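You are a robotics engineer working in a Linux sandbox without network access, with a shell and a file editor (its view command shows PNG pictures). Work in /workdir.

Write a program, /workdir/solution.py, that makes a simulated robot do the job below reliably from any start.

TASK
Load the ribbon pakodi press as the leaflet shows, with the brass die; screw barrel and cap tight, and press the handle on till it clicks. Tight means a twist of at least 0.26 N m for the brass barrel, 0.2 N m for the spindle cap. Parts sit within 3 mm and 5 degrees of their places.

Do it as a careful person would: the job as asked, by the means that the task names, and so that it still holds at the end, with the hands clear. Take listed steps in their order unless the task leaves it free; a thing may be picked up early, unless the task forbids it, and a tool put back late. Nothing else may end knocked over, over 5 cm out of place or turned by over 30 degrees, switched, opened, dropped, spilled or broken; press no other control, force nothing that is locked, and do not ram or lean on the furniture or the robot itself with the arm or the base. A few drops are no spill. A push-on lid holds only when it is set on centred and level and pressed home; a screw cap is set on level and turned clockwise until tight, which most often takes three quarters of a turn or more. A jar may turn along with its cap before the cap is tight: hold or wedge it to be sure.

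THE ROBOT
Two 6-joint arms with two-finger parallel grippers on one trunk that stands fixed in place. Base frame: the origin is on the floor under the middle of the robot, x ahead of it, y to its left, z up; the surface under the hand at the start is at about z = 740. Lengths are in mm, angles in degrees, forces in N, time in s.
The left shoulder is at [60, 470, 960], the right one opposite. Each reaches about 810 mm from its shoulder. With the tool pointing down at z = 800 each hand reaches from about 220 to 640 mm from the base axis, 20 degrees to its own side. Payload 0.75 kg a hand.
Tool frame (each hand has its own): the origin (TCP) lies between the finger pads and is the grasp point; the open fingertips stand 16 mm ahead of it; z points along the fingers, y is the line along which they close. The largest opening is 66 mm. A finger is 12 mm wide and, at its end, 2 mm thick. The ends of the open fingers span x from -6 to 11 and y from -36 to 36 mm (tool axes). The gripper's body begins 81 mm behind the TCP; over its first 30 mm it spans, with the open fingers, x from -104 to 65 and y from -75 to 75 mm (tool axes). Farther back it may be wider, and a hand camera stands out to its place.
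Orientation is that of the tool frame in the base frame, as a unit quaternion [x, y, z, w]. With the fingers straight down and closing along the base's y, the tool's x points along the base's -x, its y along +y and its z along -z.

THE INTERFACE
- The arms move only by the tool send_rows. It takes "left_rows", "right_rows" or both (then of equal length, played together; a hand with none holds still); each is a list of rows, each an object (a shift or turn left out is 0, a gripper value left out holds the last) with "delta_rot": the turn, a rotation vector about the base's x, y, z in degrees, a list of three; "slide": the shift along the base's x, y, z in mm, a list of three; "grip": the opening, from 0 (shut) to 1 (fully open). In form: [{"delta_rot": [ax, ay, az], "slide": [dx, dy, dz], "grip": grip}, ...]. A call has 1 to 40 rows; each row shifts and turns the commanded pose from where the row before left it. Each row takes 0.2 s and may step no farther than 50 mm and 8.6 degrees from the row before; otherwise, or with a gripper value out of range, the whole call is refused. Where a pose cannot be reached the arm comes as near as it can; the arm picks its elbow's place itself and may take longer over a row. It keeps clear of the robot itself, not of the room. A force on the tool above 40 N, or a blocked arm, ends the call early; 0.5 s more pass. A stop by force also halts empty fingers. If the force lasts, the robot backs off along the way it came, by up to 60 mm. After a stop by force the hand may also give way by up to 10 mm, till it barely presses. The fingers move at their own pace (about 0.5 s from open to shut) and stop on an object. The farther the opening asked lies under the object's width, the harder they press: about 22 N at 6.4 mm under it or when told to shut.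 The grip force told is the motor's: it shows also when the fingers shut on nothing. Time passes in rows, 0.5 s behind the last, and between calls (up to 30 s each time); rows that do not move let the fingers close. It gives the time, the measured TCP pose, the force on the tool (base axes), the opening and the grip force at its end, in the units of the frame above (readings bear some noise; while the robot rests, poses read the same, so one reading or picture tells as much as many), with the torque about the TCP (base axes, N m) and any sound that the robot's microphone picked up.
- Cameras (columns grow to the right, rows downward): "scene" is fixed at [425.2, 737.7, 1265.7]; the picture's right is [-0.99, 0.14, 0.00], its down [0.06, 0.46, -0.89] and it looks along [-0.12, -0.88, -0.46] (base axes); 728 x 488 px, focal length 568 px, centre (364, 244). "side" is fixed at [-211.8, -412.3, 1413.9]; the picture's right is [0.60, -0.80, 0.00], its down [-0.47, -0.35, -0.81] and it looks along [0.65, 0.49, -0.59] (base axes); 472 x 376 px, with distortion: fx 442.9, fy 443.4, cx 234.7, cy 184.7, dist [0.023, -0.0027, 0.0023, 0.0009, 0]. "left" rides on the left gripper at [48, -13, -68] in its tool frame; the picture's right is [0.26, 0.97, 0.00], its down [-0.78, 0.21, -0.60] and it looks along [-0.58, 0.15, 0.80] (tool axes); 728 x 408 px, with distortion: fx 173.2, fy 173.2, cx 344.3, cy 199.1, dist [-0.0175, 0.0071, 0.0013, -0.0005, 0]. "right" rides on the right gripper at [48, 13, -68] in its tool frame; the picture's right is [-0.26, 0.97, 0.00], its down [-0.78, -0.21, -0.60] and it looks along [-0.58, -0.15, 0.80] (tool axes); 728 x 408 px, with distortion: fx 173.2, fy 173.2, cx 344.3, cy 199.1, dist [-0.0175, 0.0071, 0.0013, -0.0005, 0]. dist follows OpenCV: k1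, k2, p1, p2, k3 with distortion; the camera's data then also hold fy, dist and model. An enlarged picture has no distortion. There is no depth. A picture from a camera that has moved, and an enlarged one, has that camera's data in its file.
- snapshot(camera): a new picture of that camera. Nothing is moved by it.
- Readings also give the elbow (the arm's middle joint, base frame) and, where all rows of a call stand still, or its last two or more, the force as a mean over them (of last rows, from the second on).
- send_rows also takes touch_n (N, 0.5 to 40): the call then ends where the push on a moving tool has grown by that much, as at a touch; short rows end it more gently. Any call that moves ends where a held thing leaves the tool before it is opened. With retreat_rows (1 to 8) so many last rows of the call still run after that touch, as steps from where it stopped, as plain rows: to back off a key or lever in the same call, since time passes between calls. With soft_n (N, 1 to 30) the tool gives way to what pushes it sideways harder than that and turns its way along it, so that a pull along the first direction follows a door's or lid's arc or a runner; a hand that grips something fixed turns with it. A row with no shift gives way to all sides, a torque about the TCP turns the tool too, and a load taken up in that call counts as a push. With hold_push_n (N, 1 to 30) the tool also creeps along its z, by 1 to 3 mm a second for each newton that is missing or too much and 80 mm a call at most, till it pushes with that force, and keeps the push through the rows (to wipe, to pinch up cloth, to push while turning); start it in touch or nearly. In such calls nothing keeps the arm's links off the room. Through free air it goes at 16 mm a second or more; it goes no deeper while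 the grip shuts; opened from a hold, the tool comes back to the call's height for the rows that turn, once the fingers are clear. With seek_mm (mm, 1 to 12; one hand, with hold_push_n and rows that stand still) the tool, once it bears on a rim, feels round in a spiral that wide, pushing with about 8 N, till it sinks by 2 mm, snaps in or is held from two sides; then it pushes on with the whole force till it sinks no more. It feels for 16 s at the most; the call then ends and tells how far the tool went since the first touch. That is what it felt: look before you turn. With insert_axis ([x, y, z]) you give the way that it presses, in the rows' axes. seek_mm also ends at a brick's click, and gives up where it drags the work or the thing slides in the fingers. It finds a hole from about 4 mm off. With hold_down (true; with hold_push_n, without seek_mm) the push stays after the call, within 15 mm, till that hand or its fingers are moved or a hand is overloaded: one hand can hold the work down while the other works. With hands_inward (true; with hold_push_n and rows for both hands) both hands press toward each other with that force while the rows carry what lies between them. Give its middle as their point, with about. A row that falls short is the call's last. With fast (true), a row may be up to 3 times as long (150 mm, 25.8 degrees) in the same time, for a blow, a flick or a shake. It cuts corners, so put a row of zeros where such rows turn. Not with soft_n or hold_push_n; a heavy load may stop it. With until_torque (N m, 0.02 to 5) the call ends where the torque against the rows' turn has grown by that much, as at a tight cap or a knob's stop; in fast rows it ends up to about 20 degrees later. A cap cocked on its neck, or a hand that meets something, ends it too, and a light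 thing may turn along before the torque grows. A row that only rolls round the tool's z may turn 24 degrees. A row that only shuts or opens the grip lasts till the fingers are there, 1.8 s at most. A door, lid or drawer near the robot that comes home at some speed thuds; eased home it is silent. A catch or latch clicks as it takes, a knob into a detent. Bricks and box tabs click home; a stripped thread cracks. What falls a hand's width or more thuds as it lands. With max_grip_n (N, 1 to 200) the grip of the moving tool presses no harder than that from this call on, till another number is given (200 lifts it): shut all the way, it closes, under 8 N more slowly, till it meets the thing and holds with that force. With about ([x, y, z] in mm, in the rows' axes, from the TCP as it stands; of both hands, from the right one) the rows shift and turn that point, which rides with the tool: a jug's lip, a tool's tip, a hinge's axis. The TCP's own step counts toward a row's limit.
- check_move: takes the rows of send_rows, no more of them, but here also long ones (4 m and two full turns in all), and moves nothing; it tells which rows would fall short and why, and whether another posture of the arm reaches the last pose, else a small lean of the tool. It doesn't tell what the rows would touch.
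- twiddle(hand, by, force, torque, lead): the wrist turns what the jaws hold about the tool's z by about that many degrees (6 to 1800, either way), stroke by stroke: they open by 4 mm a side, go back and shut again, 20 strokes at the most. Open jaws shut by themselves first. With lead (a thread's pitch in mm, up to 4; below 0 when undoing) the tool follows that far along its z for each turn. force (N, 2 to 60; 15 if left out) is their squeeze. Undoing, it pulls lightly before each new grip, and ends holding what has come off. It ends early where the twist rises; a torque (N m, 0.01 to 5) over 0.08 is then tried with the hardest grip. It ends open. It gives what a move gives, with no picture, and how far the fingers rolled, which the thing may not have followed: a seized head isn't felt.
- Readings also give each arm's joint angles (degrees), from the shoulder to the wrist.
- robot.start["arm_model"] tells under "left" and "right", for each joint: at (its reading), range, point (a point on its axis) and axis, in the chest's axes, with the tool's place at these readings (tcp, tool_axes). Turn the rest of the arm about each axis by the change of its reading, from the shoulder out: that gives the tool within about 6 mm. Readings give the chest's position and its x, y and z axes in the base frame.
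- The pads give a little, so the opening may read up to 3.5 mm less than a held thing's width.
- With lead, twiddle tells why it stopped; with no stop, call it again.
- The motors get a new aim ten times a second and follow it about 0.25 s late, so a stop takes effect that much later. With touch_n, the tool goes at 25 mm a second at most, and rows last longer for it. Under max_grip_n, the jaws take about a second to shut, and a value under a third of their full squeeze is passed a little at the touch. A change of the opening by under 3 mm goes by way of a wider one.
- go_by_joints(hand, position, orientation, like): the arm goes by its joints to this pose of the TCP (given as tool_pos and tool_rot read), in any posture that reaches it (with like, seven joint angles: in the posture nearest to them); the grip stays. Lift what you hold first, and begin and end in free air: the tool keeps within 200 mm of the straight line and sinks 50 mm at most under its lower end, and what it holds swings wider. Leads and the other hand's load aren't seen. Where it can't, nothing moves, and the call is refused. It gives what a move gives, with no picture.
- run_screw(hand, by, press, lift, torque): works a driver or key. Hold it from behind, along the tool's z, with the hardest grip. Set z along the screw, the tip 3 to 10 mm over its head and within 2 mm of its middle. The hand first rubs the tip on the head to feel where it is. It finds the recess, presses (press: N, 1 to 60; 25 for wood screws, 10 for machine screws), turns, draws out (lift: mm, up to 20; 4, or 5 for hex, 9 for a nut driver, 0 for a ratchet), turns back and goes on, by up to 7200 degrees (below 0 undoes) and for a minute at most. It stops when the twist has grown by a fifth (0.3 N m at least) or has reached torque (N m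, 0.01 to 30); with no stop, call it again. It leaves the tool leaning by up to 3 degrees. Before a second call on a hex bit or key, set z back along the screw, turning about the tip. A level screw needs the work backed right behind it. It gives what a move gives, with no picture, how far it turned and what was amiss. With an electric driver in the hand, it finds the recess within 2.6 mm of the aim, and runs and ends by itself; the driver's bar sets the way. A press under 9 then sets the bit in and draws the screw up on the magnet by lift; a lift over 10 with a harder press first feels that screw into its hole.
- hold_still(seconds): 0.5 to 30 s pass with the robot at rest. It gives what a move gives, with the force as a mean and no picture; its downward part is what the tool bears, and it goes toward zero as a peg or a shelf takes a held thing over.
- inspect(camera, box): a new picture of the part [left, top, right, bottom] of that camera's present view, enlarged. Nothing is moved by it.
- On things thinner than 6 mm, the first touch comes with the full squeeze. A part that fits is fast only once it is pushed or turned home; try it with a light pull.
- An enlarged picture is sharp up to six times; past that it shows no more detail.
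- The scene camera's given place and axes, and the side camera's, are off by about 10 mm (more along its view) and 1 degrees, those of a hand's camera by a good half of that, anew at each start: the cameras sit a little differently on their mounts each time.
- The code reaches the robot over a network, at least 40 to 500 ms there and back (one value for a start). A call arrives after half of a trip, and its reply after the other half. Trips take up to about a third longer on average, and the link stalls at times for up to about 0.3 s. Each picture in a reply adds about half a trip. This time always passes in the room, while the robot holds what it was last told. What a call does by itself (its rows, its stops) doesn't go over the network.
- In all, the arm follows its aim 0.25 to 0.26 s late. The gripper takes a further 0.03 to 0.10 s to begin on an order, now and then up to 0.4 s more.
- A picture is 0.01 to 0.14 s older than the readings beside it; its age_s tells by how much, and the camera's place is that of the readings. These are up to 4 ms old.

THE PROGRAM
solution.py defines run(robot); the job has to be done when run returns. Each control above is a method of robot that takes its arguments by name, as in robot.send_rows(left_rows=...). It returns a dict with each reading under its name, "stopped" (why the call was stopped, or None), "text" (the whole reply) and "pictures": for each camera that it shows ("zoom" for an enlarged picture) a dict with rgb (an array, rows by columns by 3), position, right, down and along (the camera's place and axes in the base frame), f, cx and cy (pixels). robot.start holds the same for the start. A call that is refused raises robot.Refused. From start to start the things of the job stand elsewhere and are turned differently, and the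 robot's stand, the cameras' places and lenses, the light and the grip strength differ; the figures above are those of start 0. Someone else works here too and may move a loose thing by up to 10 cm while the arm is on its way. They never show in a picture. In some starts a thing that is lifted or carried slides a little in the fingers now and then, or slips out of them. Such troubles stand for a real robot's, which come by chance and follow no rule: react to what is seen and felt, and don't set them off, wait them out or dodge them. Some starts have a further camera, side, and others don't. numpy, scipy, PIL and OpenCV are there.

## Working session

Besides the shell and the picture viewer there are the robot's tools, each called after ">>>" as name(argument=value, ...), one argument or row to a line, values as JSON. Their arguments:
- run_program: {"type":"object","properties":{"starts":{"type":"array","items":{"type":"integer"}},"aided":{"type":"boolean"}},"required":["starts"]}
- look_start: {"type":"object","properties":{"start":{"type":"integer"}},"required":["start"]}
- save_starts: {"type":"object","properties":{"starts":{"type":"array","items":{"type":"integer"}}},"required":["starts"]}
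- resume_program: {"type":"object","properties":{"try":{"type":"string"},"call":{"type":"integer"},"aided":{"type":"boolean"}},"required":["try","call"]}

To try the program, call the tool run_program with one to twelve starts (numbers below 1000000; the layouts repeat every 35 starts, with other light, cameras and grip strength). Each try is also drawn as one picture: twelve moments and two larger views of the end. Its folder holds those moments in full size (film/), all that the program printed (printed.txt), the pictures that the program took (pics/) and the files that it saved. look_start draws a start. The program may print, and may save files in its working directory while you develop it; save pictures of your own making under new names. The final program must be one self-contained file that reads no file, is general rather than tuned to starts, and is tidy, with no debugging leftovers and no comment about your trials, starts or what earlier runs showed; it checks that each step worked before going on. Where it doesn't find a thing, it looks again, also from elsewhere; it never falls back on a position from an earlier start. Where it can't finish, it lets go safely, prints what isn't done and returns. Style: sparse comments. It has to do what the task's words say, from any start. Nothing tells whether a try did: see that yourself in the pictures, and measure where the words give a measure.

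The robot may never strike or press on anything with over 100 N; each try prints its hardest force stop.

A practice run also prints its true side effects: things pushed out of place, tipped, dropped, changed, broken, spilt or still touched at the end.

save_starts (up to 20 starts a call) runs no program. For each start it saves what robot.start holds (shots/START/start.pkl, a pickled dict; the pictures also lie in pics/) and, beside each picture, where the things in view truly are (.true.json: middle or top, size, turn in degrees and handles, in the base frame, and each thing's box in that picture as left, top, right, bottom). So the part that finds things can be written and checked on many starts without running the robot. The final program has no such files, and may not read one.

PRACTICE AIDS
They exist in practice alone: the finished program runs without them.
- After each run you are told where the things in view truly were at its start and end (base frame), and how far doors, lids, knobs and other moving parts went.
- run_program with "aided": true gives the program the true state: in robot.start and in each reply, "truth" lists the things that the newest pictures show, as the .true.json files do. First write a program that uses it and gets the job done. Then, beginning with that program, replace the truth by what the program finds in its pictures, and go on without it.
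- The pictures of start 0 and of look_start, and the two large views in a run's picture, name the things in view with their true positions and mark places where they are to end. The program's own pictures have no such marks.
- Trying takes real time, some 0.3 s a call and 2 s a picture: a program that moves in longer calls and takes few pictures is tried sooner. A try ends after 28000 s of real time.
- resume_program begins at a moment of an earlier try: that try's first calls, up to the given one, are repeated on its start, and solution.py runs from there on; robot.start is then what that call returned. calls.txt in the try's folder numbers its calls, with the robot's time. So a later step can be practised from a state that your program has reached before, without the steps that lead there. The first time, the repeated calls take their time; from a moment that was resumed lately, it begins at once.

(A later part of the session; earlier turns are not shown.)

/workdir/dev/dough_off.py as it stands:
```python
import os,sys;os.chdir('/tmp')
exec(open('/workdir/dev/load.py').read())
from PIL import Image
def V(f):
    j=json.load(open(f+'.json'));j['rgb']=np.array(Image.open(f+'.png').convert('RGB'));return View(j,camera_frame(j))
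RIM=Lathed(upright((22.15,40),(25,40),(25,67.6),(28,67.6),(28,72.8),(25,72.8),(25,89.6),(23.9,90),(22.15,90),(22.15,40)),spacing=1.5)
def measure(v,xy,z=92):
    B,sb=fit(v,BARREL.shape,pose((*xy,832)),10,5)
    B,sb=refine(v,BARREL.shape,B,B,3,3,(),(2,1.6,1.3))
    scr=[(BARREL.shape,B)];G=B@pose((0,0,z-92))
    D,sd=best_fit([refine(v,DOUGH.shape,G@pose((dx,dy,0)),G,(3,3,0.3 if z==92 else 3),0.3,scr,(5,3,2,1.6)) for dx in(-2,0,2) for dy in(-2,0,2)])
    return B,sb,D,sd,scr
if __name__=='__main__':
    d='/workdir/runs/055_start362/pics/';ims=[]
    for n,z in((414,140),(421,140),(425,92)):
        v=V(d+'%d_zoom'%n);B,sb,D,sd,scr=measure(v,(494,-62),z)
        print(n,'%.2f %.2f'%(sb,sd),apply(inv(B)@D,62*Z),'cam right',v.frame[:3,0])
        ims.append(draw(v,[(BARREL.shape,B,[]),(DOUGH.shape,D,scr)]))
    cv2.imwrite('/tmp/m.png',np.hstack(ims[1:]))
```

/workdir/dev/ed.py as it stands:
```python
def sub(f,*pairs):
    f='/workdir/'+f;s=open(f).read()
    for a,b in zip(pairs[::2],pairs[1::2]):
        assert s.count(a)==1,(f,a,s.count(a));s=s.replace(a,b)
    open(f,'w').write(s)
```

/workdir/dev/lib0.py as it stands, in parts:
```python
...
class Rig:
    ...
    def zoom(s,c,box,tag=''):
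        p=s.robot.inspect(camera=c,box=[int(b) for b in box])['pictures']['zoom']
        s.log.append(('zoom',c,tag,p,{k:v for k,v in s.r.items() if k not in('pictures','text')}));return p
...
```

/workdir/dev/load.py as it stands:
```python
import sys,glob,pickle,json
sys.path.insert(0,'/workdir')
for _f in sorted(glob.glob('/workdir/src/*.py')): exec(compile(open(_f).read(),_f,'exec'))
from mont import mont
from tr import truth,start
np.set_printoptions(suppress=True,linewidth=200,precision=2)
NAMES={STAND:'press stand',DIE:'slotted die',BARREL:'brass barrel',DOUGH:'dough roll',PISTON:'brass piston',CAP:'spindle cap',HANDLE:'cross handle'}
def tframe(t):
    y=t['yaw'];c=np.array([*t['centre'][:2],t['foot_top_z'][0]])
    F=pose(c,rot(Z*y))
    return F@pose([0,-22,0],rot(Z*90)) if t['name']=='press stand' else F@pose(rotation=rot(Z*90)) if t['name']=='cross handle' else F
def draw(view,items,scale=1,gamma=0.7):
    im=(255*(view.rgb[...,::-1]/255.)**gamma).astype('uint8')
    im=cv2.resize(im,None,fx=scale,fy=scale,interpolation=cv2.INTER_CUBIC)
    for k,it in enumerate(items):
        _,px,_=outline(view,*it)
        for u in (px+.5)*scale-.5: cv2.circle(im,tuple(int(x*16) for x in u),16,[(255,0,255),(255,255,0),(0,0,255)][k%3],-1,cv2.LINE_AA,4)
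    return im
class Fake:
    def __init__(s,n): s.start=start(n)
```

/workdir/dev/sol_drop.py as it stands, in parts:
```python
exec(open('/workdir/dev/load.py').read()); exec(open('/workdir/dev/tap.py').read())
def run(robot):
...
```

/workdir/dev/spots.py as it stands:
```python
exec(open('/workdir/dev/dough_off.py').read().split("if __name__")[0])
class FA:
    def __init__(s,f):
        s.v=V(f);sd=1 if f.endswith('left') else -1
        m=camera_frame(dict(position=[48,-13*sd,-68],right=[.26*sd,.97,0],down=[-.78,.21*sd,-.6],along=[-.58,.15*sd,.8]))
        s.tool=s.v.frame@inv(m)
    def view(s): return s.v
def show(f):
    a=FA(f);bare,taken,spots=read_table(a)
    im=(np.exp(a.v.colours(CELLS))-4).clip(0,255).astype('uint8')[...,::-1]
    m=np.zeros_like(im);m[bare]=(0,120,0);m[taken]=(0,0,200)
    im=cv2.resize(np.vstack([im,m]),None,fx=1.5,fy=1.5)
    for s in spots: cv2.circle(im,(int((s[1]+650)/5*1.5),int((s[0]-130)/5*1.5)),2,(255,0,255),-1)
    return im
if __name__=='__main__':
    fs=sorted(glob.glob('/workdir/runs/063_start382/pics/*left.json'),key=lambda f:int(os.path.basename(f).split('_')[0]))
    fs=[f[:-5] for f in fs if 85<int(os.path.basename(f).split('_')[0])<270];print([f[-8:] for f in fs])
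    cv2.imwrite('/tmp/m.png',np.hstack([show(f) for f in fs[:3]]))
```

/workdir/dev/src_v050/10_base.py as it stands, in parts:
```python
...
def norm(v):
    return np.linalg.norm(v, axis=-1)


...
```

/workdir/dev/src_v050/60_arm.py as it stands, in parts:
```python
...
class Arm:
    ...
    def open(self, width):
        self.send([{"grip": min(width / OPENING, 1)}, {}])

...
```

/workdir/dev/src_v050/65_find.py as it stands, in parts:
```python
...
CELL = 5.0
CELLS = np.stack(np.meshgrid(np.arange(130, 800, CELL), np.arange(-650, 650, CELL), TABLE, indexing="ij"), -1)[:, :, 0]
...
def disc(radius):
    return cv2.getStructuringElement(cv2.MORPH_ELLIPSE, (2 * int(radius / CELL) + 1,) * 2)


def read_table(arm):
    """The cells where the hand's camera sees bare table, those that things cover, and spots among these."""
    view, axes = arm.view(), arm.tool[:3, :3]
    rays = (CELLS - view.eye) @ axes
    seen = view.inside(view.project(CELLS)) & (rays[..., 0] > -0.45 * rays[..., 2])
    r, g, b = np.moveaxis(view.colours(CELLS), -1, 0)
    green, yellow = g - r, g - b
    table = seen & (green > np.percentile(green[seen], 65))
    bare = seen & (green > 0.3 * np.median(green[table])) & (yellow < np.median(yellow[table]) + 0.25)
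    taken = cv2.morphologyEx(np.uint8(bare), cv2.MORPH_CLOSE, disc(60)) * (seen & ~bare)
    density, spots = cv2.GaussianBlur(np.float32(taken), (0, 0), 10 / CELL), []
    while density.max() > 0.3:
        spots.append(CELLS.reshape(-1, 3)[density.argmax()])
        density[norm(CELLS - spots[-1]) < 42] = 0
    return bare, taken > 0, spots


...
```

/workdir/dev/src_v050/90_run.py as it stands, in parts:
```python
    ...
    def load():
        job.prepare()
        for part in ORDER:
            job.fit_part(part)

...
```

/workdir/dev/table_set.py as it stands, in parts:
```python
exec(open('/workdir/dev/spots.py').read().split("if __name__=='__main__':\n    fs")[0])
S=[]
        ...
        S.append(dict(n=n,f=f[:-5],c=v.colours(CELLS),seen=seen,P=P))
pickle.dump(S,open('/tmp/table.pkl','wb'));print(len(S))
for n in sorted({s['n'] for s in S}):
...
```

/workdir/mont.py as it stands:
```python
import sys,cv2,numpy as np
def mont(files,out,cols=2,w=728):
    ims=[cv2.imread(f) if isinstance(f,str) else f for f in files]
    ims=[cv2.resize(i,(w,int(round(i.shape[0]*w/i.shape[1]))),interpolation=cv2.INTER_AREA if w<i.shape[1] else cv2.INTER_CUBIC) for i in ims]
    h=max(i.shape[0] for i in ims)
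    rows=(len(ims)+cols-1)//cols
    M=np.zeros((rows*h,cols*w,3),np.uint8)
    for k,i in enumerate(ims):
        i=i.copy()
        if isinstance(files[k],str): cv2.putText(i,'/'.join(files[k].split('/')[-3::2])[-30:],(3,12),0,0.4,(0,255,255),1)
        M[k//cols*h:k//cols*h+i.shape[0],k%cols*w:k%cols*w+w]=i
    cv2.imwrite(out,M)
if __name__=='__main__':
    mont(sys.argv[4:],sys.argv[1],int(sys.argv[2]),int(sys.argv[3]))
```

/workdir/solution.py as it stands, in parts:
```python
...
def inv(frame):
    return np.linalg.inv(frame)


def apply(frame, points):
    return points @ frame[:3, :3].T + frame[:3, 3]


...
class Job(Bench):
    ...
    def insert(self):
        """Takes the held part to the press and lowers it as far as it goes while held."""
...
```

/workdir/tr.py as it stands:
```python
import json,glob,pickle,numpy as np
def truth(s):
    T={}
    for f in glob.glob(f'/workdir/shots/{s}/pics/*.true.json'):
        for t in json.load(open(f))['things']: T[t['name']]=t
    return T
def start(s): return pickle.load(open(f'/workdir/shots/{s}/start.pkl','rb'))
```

```bash
cd /workdir && sed -i '/^for n in sorted({s/,$d' dev/table_set.py && cat > dev/table_eval.py <<'EOF'
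exec(open('/workdir/dev/load.py').read())
S=pickle.load(open('/tmp/table.pkl','rb'))
def read(s,mode,cast=0):
    r,g,b=np.moveaxis(s['c']+(cast,0,-cast),-1,0);seen=s['seen']
    green,yellow=g-r,g-b
    table=seen&(green>np.percentile(green[seen],65));G=np.median(green[table])
    lim={'old':.3*G}.get(mode[0],min(.3*G,G-mode[1]))
    bare=seen&(green>lim)&(yellow<np.median(yellow[table])+.25)
    taken=cv2.morphologyEx(np.uint8(bare),cv2.MORPH_CLOSE,disc(mode[2]))*(seen&~bare)
    density,spots=cv2.GaussianBlur(np.float32(taken),(0,0),10/CELL),[]
    while density.max()>.3:
        spots.append(CELLS.reshape(-1,3)[density.argmax()]);density[norm(CELLS-spots[-1])<42]=0
    return bare,taken>0,spots,G
def pic(s,modes):
    ims=[(np.exp(s['c'])-4).clip(0,255).astype('uint8')[...,::-1]*s['seen'][...,None]]
    for mo in modes:
        bare,taken,spots,G=read(s,mo);m=np.zeros_like(ims[0]);m[bare]=(0,120,0);m[taken]=(0,0,200);ims.append(m)
    im=np.vstack([i[10:125] for i in ims]).copy();cv2.putText(im,'%d %.2f'%(s['n'],G),(2,12),0,.4,(0,255,255));return im
def score(mo,cast):
    miss={};hit=set();n=0;ns=0;area=0;leaf=0
    for s in S:
        bare,taken,spots,G=read(s,mo,cast);ns+=len(spots);area+=bare.sum()
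        if 'leaflet' in s['P']: leaf+=bare[norm(CELLS-s['P']['leaflet'])<150].sum()
        for k in list(NAMES.values())[1:]:
            if k not in s['P']: continue
            i=norm(CELLS-s['P'][k])<35
            if not i.any() or not s['seen'][i].all(): continue
            n+=1
            if spots and norm(np.array(spots)-s['P'][k]).min()<45: hit.add((s['n'],k))
            else: miss[(s['n'],k)]=miss.get((s['n'],k),0)+1
    print(mo,cast,'missed views %d/%d'%(sum(miss.values()),n),'spots %.1f area %d leaflet %d'%(ns/len(S),area/len(S),leaf),'never',[(a,b[-4:]) for a,b in miss if (a,b) not in hit][:7])
if __name__=='__main__':
    for cast in(0,.06):
        for mo in(('old',0,60),('new',.16,60),('new',.18,60),('new',.16,90),('new',.16,120)): score(mo,cast)
EOF
python3 dev/table_eval.py
```

```text
('old', 0, 60) 0 missed views 31/267 spots 25.4 area 10058 leaflet 0 never [(361, 'ston'), (373, 'ndle'), (378, 'rrel'), (378, 'ston'), (383, ' die')]
('new', 0.16, 60) 0 missed views 26/267 spots 26.4 area 10231 leaflet 0 never [(361, 'ston'), (373, 'ndle'), (378, 'rrel'), (378, 'ston')]
('new', 0.18, 60) 0 missed views 27/267 spots 27.2 area 10390 leaflet 1 never [(361, 'ston'), (373, 'ndle'), (376, ' cap'), (378, 'ston')]
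('new', 0.16, 90) 0 missed views 24/267 spots 29.4 area 10231 leaflet 0 never [(361, 'ston'), (373, 'ndle'), (378, 'rrel'), (378, 'ston')]
('new', 0.16, 120) 0 missed views 25/267 spots 33.5 area 10231 leaflet 0 never [(361, 'ston'), (373, 'ndle'), (378, 'rrel'), (378, 'ston')]
('old', 0, 60) 0.06 missed views 30/267 spots 28.4 area 9419 leaflet 0 never [(361, 'ston'), (373, 'ndle'), (377, ' die'), (378, 'ston'), (379, 'ston'), (383, ' die')]
('new', 0.16, 60) 0.06 missed views 23/267 spots 26.7 area 10154 leaflet 0 never [(361, 'ston'), (373, 'ndle'), (378, 'ston')]
('new', 0.18, 60) 0.06 missed views 27/267 spots 27.4 area 10370 leaflet 1 never [(361, 'ston'), (373, 'ndle'), (376, ' cap'), (378, 'ston')]
('new', 0.16, 90) 0.06 missed views 21/267 spots 29.6 area 10154 leaflet 0 never [(361, 'ston'), (373, 'ndle'), (378, 'ston')]
('new', 0.16, 120) 0.06 missed views 22/267 spots 33.8 area 10154 leaflet 0 never [(361, 'ston'), (373, 'ndle'), (378, 'ston')]
```

```bash
cd /workdir && cat > /tmp/t.py <<'EOF'
exec(open('/workdir/dev/table_eval.py').read().split("if __name__")[0])
L=[s for s in S if s['f'].endswith('left')]
gain=[(read(s,('new',.16,120))[0]|read(s,('new',.16,120))[1]).sum()-(read(s,('old',0,60))[0]|read(s,('old',0,60))[1]).sum() for s in L]
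o=np.argsort(gain)[::-1][:5];print([(L[i]['n'],int(gain[i])) for i in o])
cv2.imwrite('/tmp/m.png',np.hstack([pic(L[i],[('old',0,60),('new',.16,60),('new',.18,60),('new',.17,90)]) for i in o]))
EOF
python3 /tmp/t.py
```

```text
[(382, 4348), (382, 3785), (372, 1698), (378, 1632), (368, 1357)]
```

View /tmp/m.png

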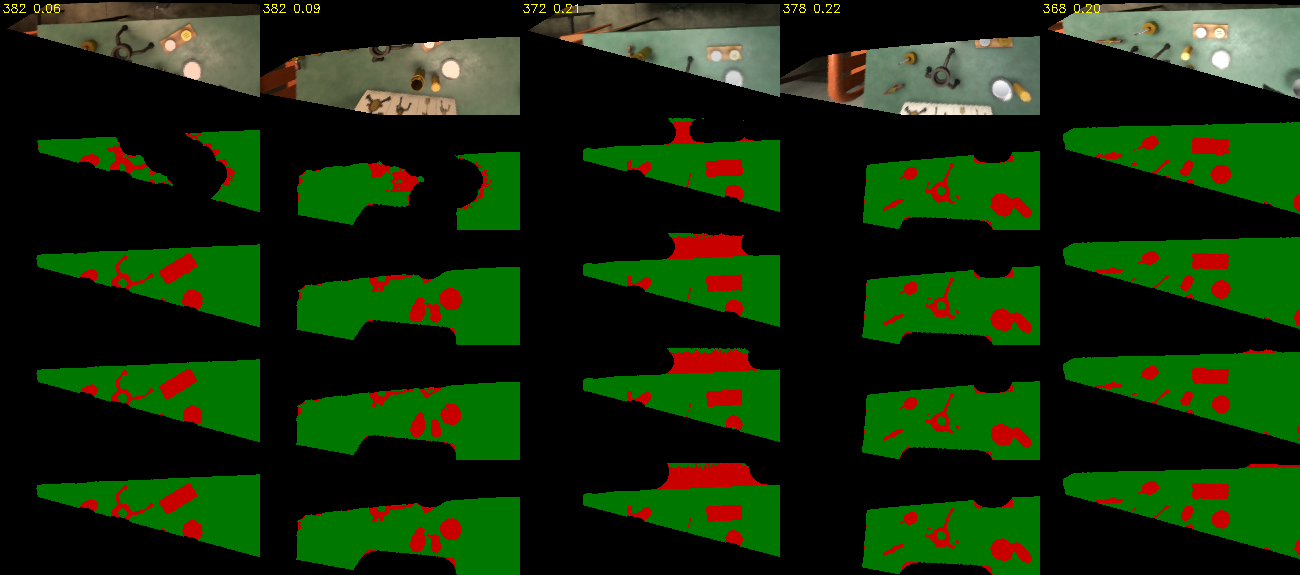

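```bash
cd /workdir && sed -i "s/{'old':.3\*G}/{'old':.3*G,'pure':G-mode[1]}/" dev/table_eval.py && cat > /tmp/t.py <<'EOF'
exec(open('/workdir/dev/table_eval.py').read().split("if __name__")[0])
A=[read(s,('old',0,60)) for s in S];B=[read(s,('pure',.16,60)) for s in S]
print('G',np.percentile([a[3] for a in A],[0,5,25,50,75,95,100]))
lost=np.array([(a[0]&~b[0]).sum() for a,b in zip(A,B)]);won=np.array([(~a[0]&b[0]).sum()*(s['n']!=382) for a,b,s in zip(A,B,S)])
o=[*np.argsort(-lost)[:3],*np.argsort(-won)[:2]];print(np.sort(lost)[-8:],np.sort(won)[-8:])
cv2.imwrite('/tmp/m.png',np.hstack([pic(S[i],[('old',0,60),('pure',.16,60)]) for i in o]))
EOF
python3 /tmp/t.py
```

```text
G [0.06 0.16 0.2  0.23 0.25 0.28 0.32]
[ 297  307  336  476  599  805  824 1074] [ 386  446  511  624  747  774  882 1077]
```

View /tmp/m.png

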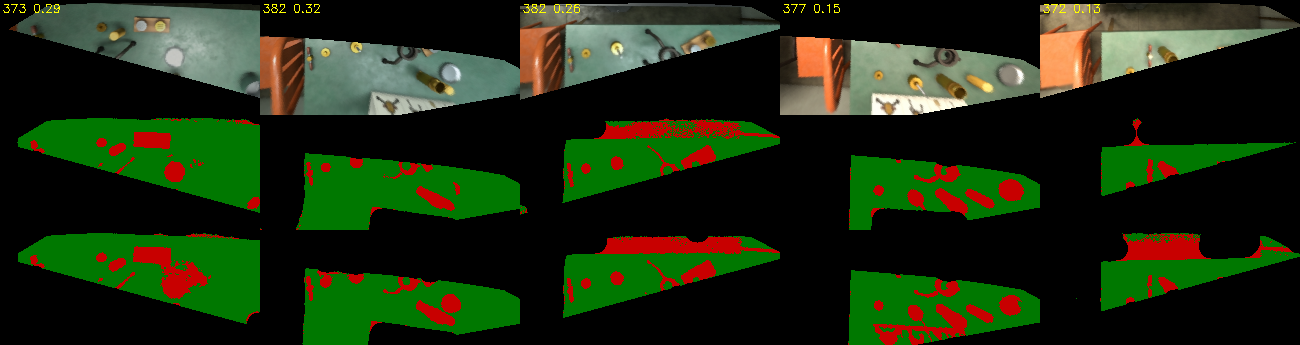

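```bash
cd /workdir && python3 - <<'EOF'
s=open('dev/table_eval.py').read()
s=s.replace("    taken=cv2","""    if mode[0]=='grow':
        from scipy.ndimage import binary_propagation
        pale=G-green;fit_=seen&(yellow<np.median(yellow[table])+.25)
        sure=fit_&(pale<mode[1])
        smooth=cv2.morphologyEx(s['c'],cv2.MORPH_GRADIENT,disc(CELL)).max(-1)<mode[4]
        bare=binary_propagation(cv2.erode(np.uint8(sure),disc(10)),mask=sure|fit_&smooth&(pale<mode[3]))
    taken=cv2""",1)
open('dev/table_eval.py','w').write(s)
EOF
cat > /tmp/t.py <<'EOF'
exec(open('/workdir/dev/table_eval.py').read().split("if __name__")[0])
M=('grow',.11,60,.25,.16)
for mo in(M,('grow',.1,60,.22,.2),('grow',.12,60,.22,.12)): score(mo,0)
A=[read(s,('old',0,60)) for s in S];B=[read(s,M) for s in S]
lost=np.array([(a[0]&~b[0]).sum() for a,b in zip(A,B)]);won=np.array([(~a[0]&b[0]).sum() for a,b,s in zip(A,B,S)])
print(np.sort(lost)[-8:],np.sort(won)[-8:])
cv2.imwrite('/tmp/m.png',np.vstack([np.hstack([pic(S[i],[('old',0,60),M]) for i in o[:6]]) for o in(np.argsort(-lost),np.argsort(-won))]))
EOF
python3 /tmp/t.py
```

```text
('grow', 0.11, 60, 0.25, 0.16) 0 missed views 24/267 spots 27.2 area 10515 leaflet 0 never [(361, 'ston'), (373, 'ndle'), (378, 'ston')]
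('grow', 0.1, 60, 0.22, 0.2) 0 missed views 24/267 spots 26.3 area 10203 leaflet 0 never [(361, 'ston'), (373, 'ndle'), (378, 'ston')]
('grow', 0.12, 60, 0.22, 0.12) 0 missed views 26/267 spots 26.3 area 10138 leaflet 0 never [(361, 'ston'), (373, 'ndle'), (378, 'ston'), (379, 'ston')]
[ 545  546  578  654  686  874  890 1072] [2331 2797 2845 2979 3090 3119 3614 3978]
```

View /tmp/m.png

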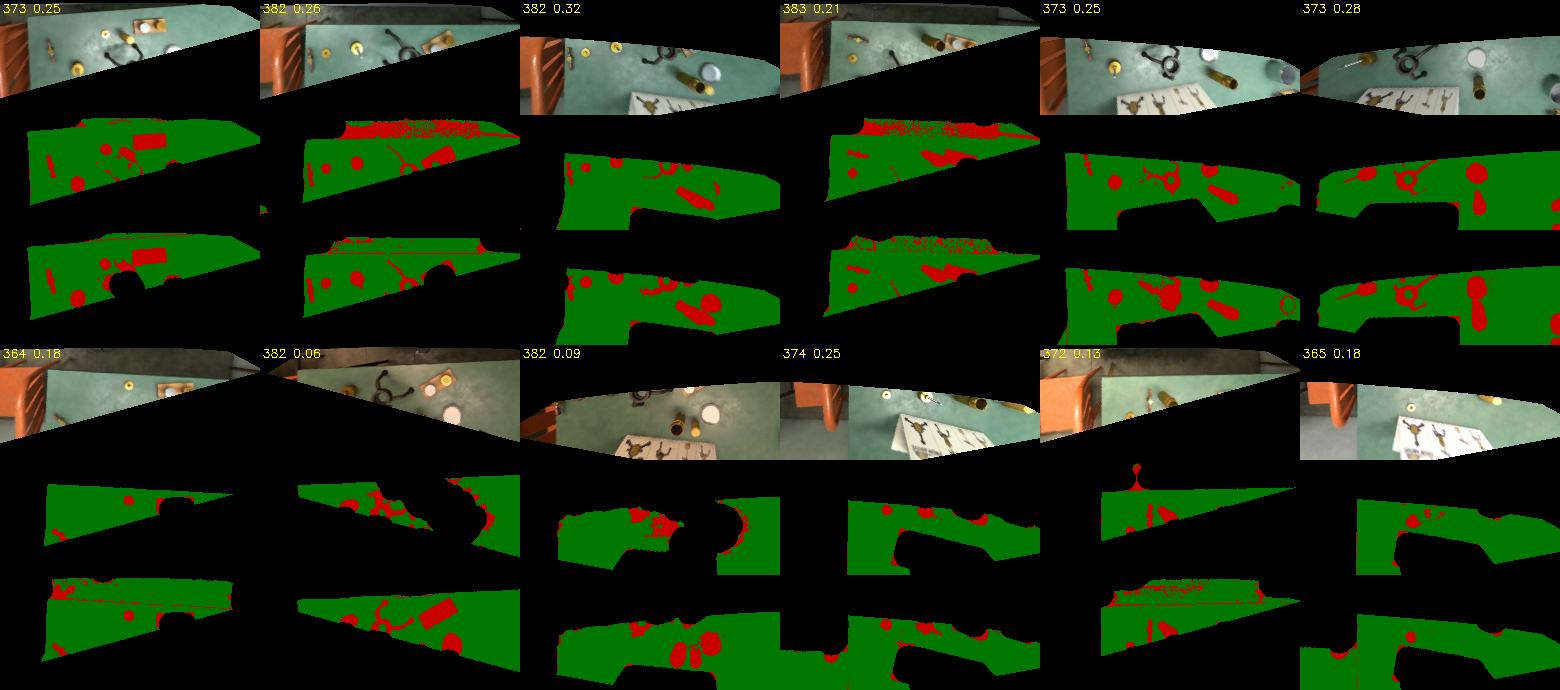

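```bash
cd /workdir && cat > /tmp/t.py <<'EOF'
exec(open('/workdir/dev/table_eval.py').read().split("if __name__")[0])
G=np.array([read(s,('old',0,60))[3] for s in S]);o=np.argsort(G)[:6]
cv2.imwrite('/tmp/m.png',np.hstack([pic(S[i],[('old',0,60),('new',.11,60),('new',.12,60),('new',.13,60)]) for i in o]))
EOF
python3 /tmp/t.py
```

```text
(no output)
```

View /tmp/m.png

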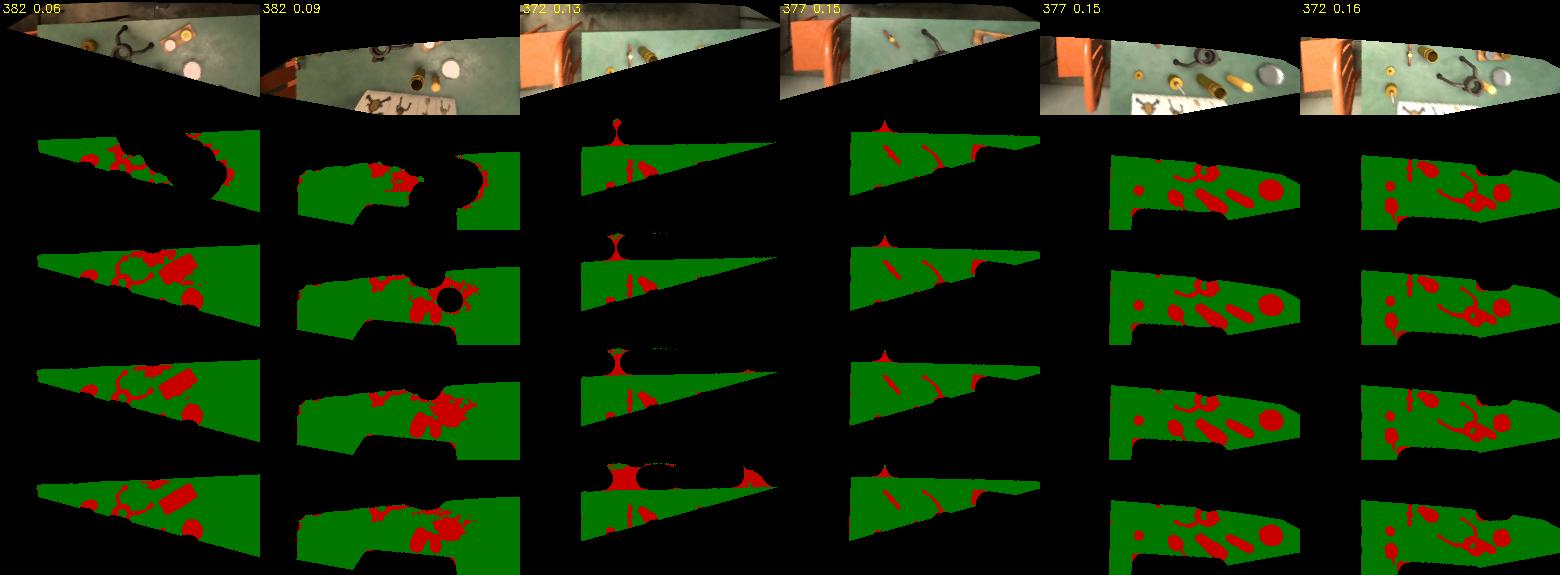

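```bash
cd /workdir && python3 - <<'EOF'
import sys;sys.path.insert(0,'dev')
from ed import sub
sub('src/65_find.py','''    bare = seen & (green > 0.3 * np.median(green[table])) & (yellow < np.median(yellow[table]) + 0.25)
''','''    palest = min(0.3 * np.median(green[table]), np.median(green[table]) - 0.13)  # glare washes the green out
    bare = seen & (green > palest) & (yellow < np.median(yellow[table]) + 0.25) & (r < np.log(245))
''')
EOF
cat > /tmp/t.py <<'EOF'
exec(open('/workdir/dev/table_eval.py').read().split("if __name__")[0])
exec(open('/workdir/dev/spots.py').read().split("if __name__=='__main__':\n    fs")[0])
d=[(int((read(s,('old',0,60))[0]^read_table(FA(s['f']))[0]).sum()),s['n']) for s in S];print(sum(x==0 for x,_ in d),'of',len(d),'unchanged',sorted(d)[-8:])
EOF
python3 /tmp/t.py; cat src/*.py > solution.py && cp solution.py dev/final_v064.py && python3 -m py_compile solution.py && awk 'length>120' solution.py | wc -l
```

```text
79 of 96 unchanged [(79, 368), (136, 372), (143, 377), (240, 372), (316, 383), (391, 383), (2804, 382), (3569, 382)]
0
```

>>> run_program(
  starts=[382,384,385,386,387,388,389,390,391,392,393,394],
)

```text
start 382: the program ran to its end; ended at 1242 s after 879 calls; force stops 0; side effects: none; picture: runs/064_start382/film.png
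truly, at the start (base frame, mm): press stand middle [363.0, 21.0, 791.0], turned 114.0 degrees; slotted die middle [345.0, 287.0, 768.0], turned -62.0 degrees; dough roll middle [564.0, 235.0, 773.0], turned -178.0 degrees; brass piston middle [407.0, -317.0, 753.0], turned 146.0 degrees; brass barrel middle [533.0, 162.0, 785.0], turned -14.0 degrees; spindle cap middle [379.0, -167.0, 792.0], turned -174.0 degrees; cross handle middle [431.0, -389.0, 753.0], turned -171.0 degrees; sev die middle [386.0, 212.0, 768.0], turned -62.0 degrees; die rest middle [365.0, 250.0, 753.0], turned -62.0 degrees; steel saucer middle [520.0, 310.0, 746.0], turned -90.0 degrees
truly, at the end (base frame, mm): press stand middle [362.0, 22.0, 791.0], turned 113.0 degrees; slotted die middle [382.0, 31.0, 830.0], turned 53.0 degrees; dough roll middle [382.0, 31.0, 865.0], turned 149.0 degrees; brass piston middle [382.0, 31.0, 911.0], turned -66.0 degrees; brass barrel middle [383.0, 31.0, 877.0], turned 101.0 degrees; spindle cap middle [383.0, 31.0, 962.0], turned 91.0 degrees; cross handle middle [383.0, 31.0, 1013.0], turned -127.0 degrees; steel saucer middle [520.0, 310.0, 746.0], turned -90.0 degrees; die rest middle [366.0, 250.0, 753.0], turned -62.0 degrees; sev die middle [386.0, 212.0, 768.0], turned -62.0 degrees
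Fitting the barrel: the barrel is not where it was.
The press is loaded.

start 384: the program ran to its end; ended at 1327 s after 1098 calls; force stops 0; side effects: none; picture: runs/064_start384/film.png
truly, at the start (base frame, mm): press stand middle [573.0, -60.0, 791.0], turned 79.0 degrees; slotted die middle [427.0, 323.0, 768.0], turned -92.0 degrees; dough roll middle [563.0, 406.0, 773.0], turned 124.0 degrees; brass piston middle [358.0, -121.0, 753.0], turned -12.0 degrees; brass barrel middle [542.0, 118.0, 785.0], turned 136.0 degrees; spindle cap middle [400.0, 73.0, 792.0], turned 28.0 degrees; cross handle middle [384.0, -256.0, 753.0], turned -112.0 degrees; sev die middle [424.0, 237.0, 768.0], turned -92.0 degrees; die rest middle [426.0, 280.0, 753.0], turned -92.0 degrees; steel saucer middle [570.0, 310.0, 746.0], turned -90.0 degrees
truly, at the end (base frame, mm): press stand middle [574.0, -61.0, 791.0], turned 78.0 degrees; slotted die middle [596.0, -65.0, 830.0], turned 18.0 degrees; dough roll middle [596.0, -64.0, 865.0], turned 50.0 degrees; brass piston middle [595.0, -66.0, 911.0], turned 37.0 degrees; brass barrel middle [596.0, -65.0, 877.0], turned 25.0 degrees; spindle cap middle [596.0, -65.0, 962.0], turned 36.0 degrees; cross handle middle [596.0, -65.0, 1013.0], turned -163.0 degrees; die rest middle [426.0, 280.0, 753.0], turned -92.0 degrees; sev die middle [424.0, 237.0, 768.0], turned -92.0 degrees; steel saucer middle [570.0, 310.0, 746.0], turned -90.0 degrees
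Fitting the barrel: the barrel is not where it was.
The press is loaded.

start 385: the program ran to its end; ended at 939 s after 691 calls; force stops 0; side effects: none; picture: runs/064_start385/film.png
truly, at the start (base frame, mm): press stand middle [456.0, -56.0, 791.0], turned 86.0 degrees; slotted die middle [317.0, 261.0, 768.0], turned -101.0 degrees; dough roll middle [265.0, 46.0, 773.0], turned 101.0 degrees; brass piston middle [302.0, -153.0, 753.0], turned -23.0 degrees; brass barrel middle [499.0, 125.0, 785.0], turned 45.0 degrees; spindle cap middle [500.0, -205.0, 792.0], turned 3.0 degrees; cross handle middle [380.0, -299.0, 753.0], turned 170.0 degrees; sev die middle [300.0, 177.0, 768.0], turned -101.0 degrees; die rest middle [309.0, 219.0, 753.0], turned -101.0 degrees; steel saucer middle [470.0, 260.0, 746.0], turned -90.0 degrees; leaflet middle [711.0, -145.0, 873.0], turned -105.0 degrees
truly, at the end (base frame, mm): press stand middle [455.0, -49.0, 791.0], turned 81.0 degrees; slotted die middle [477.0, -51.0, 830.0], turned -100.0 degrees; dough roll middle [477.0, -52.0, 865.0], turned -177.0 degrees; brass piston middle [476.0, -52.0, 911.0], turned -59.0 degrees; brass barrel middle [477.0, -52.0, 877.0], turned -41.0 degrees; spindle cap middle [477.0, -52.0, 962.0], turned -79.0 degrees; cross handle middle [477.0, -52.0, 1013.0], turned -99.0 degrees; steel saucer middle [470.0, 260.0, 746.0], turned -90.0 degrees; die rest middle [309.0, 219.0, 753.0], turned -101.0 degrees; sev die middle [300.0, 177.0, 768.0], turned -101.0 degrees
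The press is loaded.

start 386: the program ran to its end; ended at 1040 s after 765 calls; force stops 0; side effects: none; picture: runs/064_start386/film.png
truly, at the start (base frame, mm): press stand middle [299.0, -30.0, 791.0], turned -6.0 degrees; slotted die middle [269.0, 275.0, 768.0], turned -96.0 degrees; dough roll middle [336.0, 380.0, 773.0], turned 0.0 degrees; brass piston middle [300.0, -254.0, 753.0], turned -122.0 degrees; brass barrel middle [477.0, 65.0, 785.0], turned -121.0 degrees; spindle cap middle [482.0, -145.0, 792.0], turned 38.0 degrees; cross handle middle [443.0, -272.0, 753.0], turned -134.0 degrees; sev die middle [260.0, 189.0, 768.0], turned -96.0 degrees; die rest middle [265.0, 232.0, 753.0], turned -96.0 degrees; steel saucer middle [420.0, 310.0, 746.0], turned -90.0 degrees; leaflet middle [680.0, 11.0, 873.0], turned -99.0 degrees
truly, at the end (base frame, mm): press stand middle [301.0, -29.0, 791.0], turned -8.0 degrees; slotted die middle [298.0, -50.0, 830.0], turned -68.0 degrees; dough roll middle [295.0, -51.0, 865.0], turned -23.0 degrees; brass piston middle [298.0, -51.0, 911.0], turned -115.0 degrees; brass barrel middle [298.0, -51.0, 877.0], turned -165.0 degrees; spindle cap middle [298.0, -51.0, 962.0], turned -81.0 degrees; cross handle middle [298.0, -51.0, 1013.0], turned -68.0 degrees; steel saucer middle [420.0, 310.0, 746.0], turned -90.0 degrees; die rest middle [265.0, 232.0, 753.0], turned -96.0 degrees; sev die middle [260.0, 189.0, 768.0], turned -96.0 degrees
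Fitting the spindle cap: the spindle cap is not where it was.
The press is loaded.

start 387: the program ran to its end; ended at 1000 s after 762 calls; force stops 0; side effects: none; picture: runs/064_start387/film.png
truly, at the start (base frame, mm): press stand middle [514.0, -57.0, 791.0], turned 9.0 degrees; slotted die middle [329.0, 250.0, 768.0], turned -84.0 degrees; dough roll middle [498.0, 106.0, 773.0], turned 175.0 degrees; brass piston middle [590.0, -195.0, 753.0], turned -13.0 degrees; brass barrel middle [308.0, 46.0, 785.0], turned 56.0 degrees; spindle cap middle [342.0, -121.0, 792.0], turned -131.0 degrees; cross handle middle [414.0, -319.0, 753.0], turned 7.0 degrees; sev die middle [338.0, 164.0, 768.0], turned -84.0 degrees; die rest middle [334.0, 207.0, 753.0], turned -84.0 degrees; steel saucer middle [520.0, 260.0, 746.0], turned -90.0 degrees
truly, at the end (base frame, mm): press stand middle [515.0, -58.0, 791.0], turned 4.0 degrees; slotted die middle [517.0, -79.0, 830.0], turned 4.0 degrees; dough roll middle [518.0, -80.0, 865.0], turned 127.0 degrees; brass piston middle [517.0, -80.0, 911.0], turned -4.0 degrees; brass barrel middle [517.0, -80.0, 877.0], turned -78.0 degrees; spindle cap middle [517.0, -80.0, 962.0], turned -165.0 degrees; cross handle middle [517.0, -80.0, 1013.0], turned 6.0 degrees; steel saucer middle [520.0, 260.0, 746.0], turned -90.0 degrees; die rest middle [334.0, 207.0, 753.0], turned -84.0 degrees; sev die middle [338.0, 164.0, 768.0], turned -84.0 degrees
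The press is loaded.

start 388: the program ran to its end; ended at 902 s after 746 calls; force stops 0; side effects: none; picture: runs/064_start388/film.png
truly, at the start (base frame, mm): press stand middle [276.0, -37.0, 791.0], turned 153.0 degrees; slotted die middle [236.0, 292.0, 768.0], turned -88.0 degrees; dough roll middle [348.0, 139.0, 773.0], turned -62.0 degrees; brass piston middle [429.0, -213.0, 753.0], turned -15.0 degrees; brass barrel middle [450.0, 184.0, 785.0], turned 100.0 degrees; spindle cap middle [315.0, -279.0, 792.0], turned -108.0 degrees; cross handle middle [459.0, -35.0, 753.0], turned -146.0 degrees; sev die middle [239.0, 206.0, 768.0], turned -88.0 degrees; steel saucer middle [420.0, 310.0, 746.0], turned -90.0 degrees; die rest middle [238.0, 249.0, 753.0], turned -88.0 degrees; leaflet middle [645.0, 36.0, 873.0], turned -88.0 degrees
truly, at the end (base frame, mm): press stand middle [275.0, -37.0, 791.0], turned 151.0 degrees; slotted die middle [286.0, -17.0, 830.0], turned -89.0 degrees; dough roll middle [285.0, -18.0, 865.0], turned -73.0 degrees; brass piston middle [285.0, -18.0, 911.0], turned 7.0 degrees; brass barrel middle [285.0, -18.0, 877.0], turned 38.0 degrees; spindle cap middle [285.0, -18.0, 962.0], turned -78.0 degrees; cross handle middle [285.0, -18.0, 1013.0], turned -88.0 degrees; steel saucer middle [420.0, 310.0, 746.0], turned -90.0 degrees; die rest middle [238.0, 249.0, 753.0], turned -88.0 degrees; sev die middle [239.0, 206.0, 768.0], turned -88.0 degrees
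Fitting the dough roll: the dough roll is not where it was.
The press is loaded.

start 389: the program ran to its end; ended at 806 s after 656 calls; force stops 0; side effects: none; picture: runs/064_start389/film.png
truly, at the start (base frame, mm): press stand middle [447.0, -121.0, 791.0], turned -98.0 degrees; slotted die middle [398.0, 138.0, 768.0], turned -93.0 degrees; dough roll middle [362.0, 232.0, 773.0], turned 152.0 degrees; brass piston middle [437.0, -470.0, 753.0], turned 69.0 degrees; brass barrel middle [487.0, 42.0, 785.0], turned -166.0 degrees; spindle cap middle [549.0, -420.0, 792.0], turned -125.0 degrees; cross handle middle [406.0, -299.0, 753.0], turned -152.0 degrees; sev die middle [393.0, 52.0, 768.0], turned -93.0 degrees; die rest middle [395.0, 95.0, 753.0], turned -93.0 degrees; steel saucer middle [520.0, 210.0, 746.0], turned -90.0 degrees
truly, at the end (base frame, mm): press stand middle [449.0, -122.0, 791.0], turned -98.0 degrees; slotted die middle [427.0, -118.0, 830.0], turned 143.0 degrees; dough roll middle [428.0, -118.0, 865.0], turned -140.0 degrees; brass piston middle [427.0, -119.0, 911.0], turned -113.0 degrees; brass barrel middle [427.0, -119.0, 877.0], turned -103.0 degrees; spindle cap middle [427.0, -119.0, 962.0], turned -94.0 degrees; cross handle middle [427.0, -119.0, 1013.0], turned -42.0 degrees; steel saucer middle [520.0, 210.0, 746.0], turned -90.0 degrees
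The press is loaded.

start 390: the program ran to its end; ended at 871 s after 720 calls; force stops 0; side effects: none; picture: runs/064_start390/film.png
truly, at the start (base frame, mm): press stand middle [535.0, -21.0, 791.0], turned -103.0 degrees; slotted die middle [358.0, 276.0, 768.0], turned -85.0 degrees; dough roll middle [475.0, 145.0, 773.0], turned -52.0 degrees; brass piston middle [365.0, -144.0, 753.0], turned -45.0 degrees; brass barrel middle [336.0, -14.0, 785.0], turned 172.0 degrees; spindle cap middle [467.0, -292.0, 792.0], turned -33.0 degrees; cross handle middle [377.0, -297.0, 753.0], turned 84.0 degrees; sev die middle [367.0, 190.0, 768.0], turned -85.0 degrees; die rest middle [362.0, 233.0, 753.0], turned -85.0 degrees; steel saucer middle [520.0, 310.0, 746.0], turned -90.0 degrees
truly, at the end (base frame, mm): press stand middle [532.0, -23.0, 791.0], turned -106.0 degrees; slotted die middle [512.0, -17.0, 830.0], turned 14.0 degrees; dough roll middle [511.0, -17.0, 865.0], turned -10.0 degrees; brass piston middle [511.0, -17.0, 911.0], turned -13.0 degrees; brass barrel middle [511.0, -17.0, 877.0], turned 85.0 degrees; spindle cap middle [511.0, -17.0, 962.0], turned -101.0 degrees; cross handle middle [511.0, -17.0, 1013.0], turned 13.0 degrees; steel saucer middle [520.0, 310.0, 746.0], turned -90.0 degrees; die rest middle [362.0, 233.0, 753.0], turned -85.0 degrees; sev die middle [367.0, 190.0, 768.0], turned -85.0 degrees
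The press is loaded.

start 391: the program ran to its end; ended at 1025 s after 650 calls; force stops 0; side effects: none; picture: runs/064_start391/film.png
truly, at the start (base frame, mm): press stand middle [492.0, -32.0, 791.0], turned 177.0 degrees; slotted die middle [387.0, 207.0, 768.0], turned -82.0 degrees; dough roll middle [298.0, 12.0, 773.0], turned 20.0 degrees; brass piston middle [525.0, -300.0, 753.0], turned -95.0 degrees; brass barrel middle [508.0, 109.0, 785.0], turned 93.0 degrees; spindle cap middle [515.0, -189.0, 792.0], turned 99.0 degrees; cross handle middle [352.0, -193.0, 753.0], turned -158.0 degrees; sev die middle [399.0, 121.0, 768.0], turned -82.0 degrees; die rest middle [393.0, 164.0, 753.0], turned -82.0 degrees; steel saucer middle [520.0, 260.0, 746.0], turned -90.0 degrees
truly, at the end (base frame, mm): press stand middle [493.0, -29.0, 791.0], turned 178.0 degrees; slotted die middle [494.0, -6.0, 830.0], turned -123.0 degrees; dough roll middle [495.0, -7.0, 865.0], turned 69.0 degrees; brass piston middle [493.0, -7.0, 911.0], turned -94.0 degrees; brass barrel middle [494.0, -7.0, 877.0], turned 105.0 degrees; spindle cap middle [494.0, -7.0, 962.0], turned 65.0 degrees; cross handle middle [494.0, -7.0, 1013.0], turned -122.0 degrees; steel saucer middle [520.0, 260.0, 746.0], turned -90.0 degrees; die rest middle [393.0, 164.0, 753.0], turned -82.0 degrees; sev die middle [399.0, 121.0, 768.0], turned -82.0 degrees
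The press is loaded.

start 392: the program ran to its end; ended at 1014 s after 681 calls; force stops 0; side effects: none; picture: runs/064_start392/film.png
truly, at the start (base frame, mm): press stand middle [436.0, -91.0, 791.0], turned -98.0 degrees; slotted die middle [268.0, 177.0, 768.0], turned -99.0 degrees; dough roll middle [239.0, 301.0, 773.0], turned -23.0 degrees; brass piston middle [249.0, -282.0, 753.0], turned 80.0 degrees; brass barrel middle [456.0, 74.0, 785.0], turned 178.0 degrees; spindle cap middle [395.0, -312.0, 792.0], turned -126.0 degrees; cross handle middle [246.0, -194.0, 753.0], turned -14.0 degrees; steel saucer middle [420.0, 210.0, 746.0], turned -90.0 degrees; sev die middle [255.0, 92.0, 768.0], turned -99.0 degrees; die rest middle [262.0, 135.0, 753.0], turned -99.0 degrees
truly, at the end (base frame, mm): press stand middle [438.0, -93.0, 791.0], turned -100.0 degrees; slotted die middle [416.0, -89.0, 830.0], turned 15.0 degrees; dough roll middle [416.0, -91.0, 865.0], turned 62.0 degrees; brass piston middle [415.0, -90.0, 911.0], turned -60.0 degrees; brass barrel middle [416.0, -90.0, 877.0], turned -160.0 degrees; spindle cap middle [416.0, -90.0, 962.0], turned -121.0 degrees; cross handle middle [416.0, -90.0, 1013.0], turned -159.0 degrees; steel saucer middle [420.0, 210.0, 746.0], turned -90.0 degrees; empty tin middle [560.0, 610.0, 763.0], turned -90.0 degrees
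The press is loaded.

start 393: the program ran to its end; ended at 1028 s after 1008 calls; force stops 0; side effects: none; picture: runs/064_start393/film.png
truly, at the start (base frame, mm): press stand middle [562.0, -44.0, 791.0], turned 171.0 degrees; slotted die middle [415.0, 234.0, 768.0], turned -85.0 degrees; dough roll middle [597.0, 400.0, 773.0], turned 178.0 degrees; brass piston middle [645.0, -289.0, 753.0], turned 19.0 degrees; brass barrel middle [519.0, 113.0, 785.0], turned -55.0 degrees; spindle cap middle [502.0, -268.0, 792.0], turned -167.0 degrees; cross handle middle [392.0, -234.0, 753.0], turned -116.0 degrees; sev die middle [422.0, 148.0, 768.0], turned -85.0 degrees; die rest middle [418.0, 191.0, 753.0], turned -85.0 degrees
truly, at the end (base frame, mm): press stand middle [558.0, -48.0, 791.0], turned 168.0 degrees; slotted die middle [562.0, -27.0, 830.0], turned -12.0 degrees; dough roll middle [563.0, -27.0, 865.0], turned 179.0 degrees; brass piston middle [562.0, -27.0, 911.0], turned 3.0 degrees; brass barrel middle [563.0, -27.0, 877.0], turned -35.0 degrees; spindle cap middle [563.0, -27.0, 962.0], turned 153.0 degrees; cross handle middle [563.0, -27.0, 1013.0], turned -155.0 degrees; steel saucer middle [570.0, 310.0, 746.0], turned -90.0 degrees; die rest middle [418.0, 191.0, 753.0], turned -85.0 degrees; sev die middle [422.0, 148.0, 768.0], turned -85.0 degrees
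The press is loaded.

start 394: the program ran to its end; ended at 1063 s after 805 calls; force stops 0; side effects: none; picture: runs/064_start394/film.png
truly, at the start (base frame, mm): press stand middle [483.0, 88.0, 791.0], turned 172.0 degrees; slotted die middle [301.0, 247.0, 768.0], turned -103.0 degrees; dough roll middle [514.0, 244.0, 773.0], turned -48.0 degrees; brass piston middle [263.0, 35.0, 753.0], turned 168.0 degrees; brass barrel middle [336.0, 14.0, 785.0], turned -94.0 degrees; spindle cap middle [530.0, -129.0, 792.0], turned 49.0 degrees; cross handle middle [332.0, -116.0, 753.0], turned -160.0 degrees; sev die middle [282.0, 164.0, 768.0], turned -103.0 degrees; die rest middle [292.0, 205.0, 753.0], turned -103.0 degrees; steel saucer middle [547.0, 306.0, 746.0], turned -66.0 degrees; leaflet middle [711.0, 1.0, 873.0], turned -92.0 degrees
truly, at the end (base frame, mm): press stand middle [480.0, 91.0, 791.0], turned 174.0 degrees; slotted die middle [482.0, 113.0, 830.0], turned -67.0 degrees; dough roll middle [483.0, 114.0, 865.0], turned -42.0 degrees; brass piston middle [482.0, 114.0, 911.0], turned -28.0 degrees; brass barrel middle [483.0, 113.0, 877.0], turned -90.0 degrees; spindle cap middle [483.0, 113.0, 962.0], turned 32.0 degrees; cross handle middle [483.0, 113.0, 1013.0], turned -67.0 degrees; steel saucer middle [547.0, 306.0, 746.0], turned -66.0 degrees; die rest middle [292.0, 205.0, 753.0], turned -103.0 degrees; sev die middle [282.0, 164.0, 768.0], turned -103.0 degrees
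The press is loaded.
```

```bash
cd /workdir && cmp solution.py dev/final_v064.py; cat > dev/dough_end.py <<'EOF'
exec(open('/workdir/dev/dough_off.py').read().split("if __name__")[0])
d='/workdir/runs/%s/pics/'%sys.argv[1];xy=np.array(sys.argv[2:4],float)
fs=sorted(glob.glob(d+'*zoom.json'),key=lambda f:int(os.path.basename(f).split('_')[0]))
P=np.array([json.load(open(f))['position'] for f in fs])
for i in range(150,len(fs)-1):
    if norm(P[i,:2]-xy)<100 and 985<P[i,2]<1040 and norm(P[i]-P[i-1])>15 and norm(P[i]-P[i+1])>15:
        B,sb,D,sd,scr=measure(V(fs[i][:-5]),xy);o=apply(inv(B)@D,62*Z)
        print(os.path.basename(fs[i]),'%.2f %.2f'%(sb,sd),o,'%.2f'%norm(o[:2]))
EOF
python3 dev/dough_end.py 064_start386 298 -51
```

```text
489_zoom.json 0.48 0.06 [ 1.68 -0.1  61.94] 1.68
```

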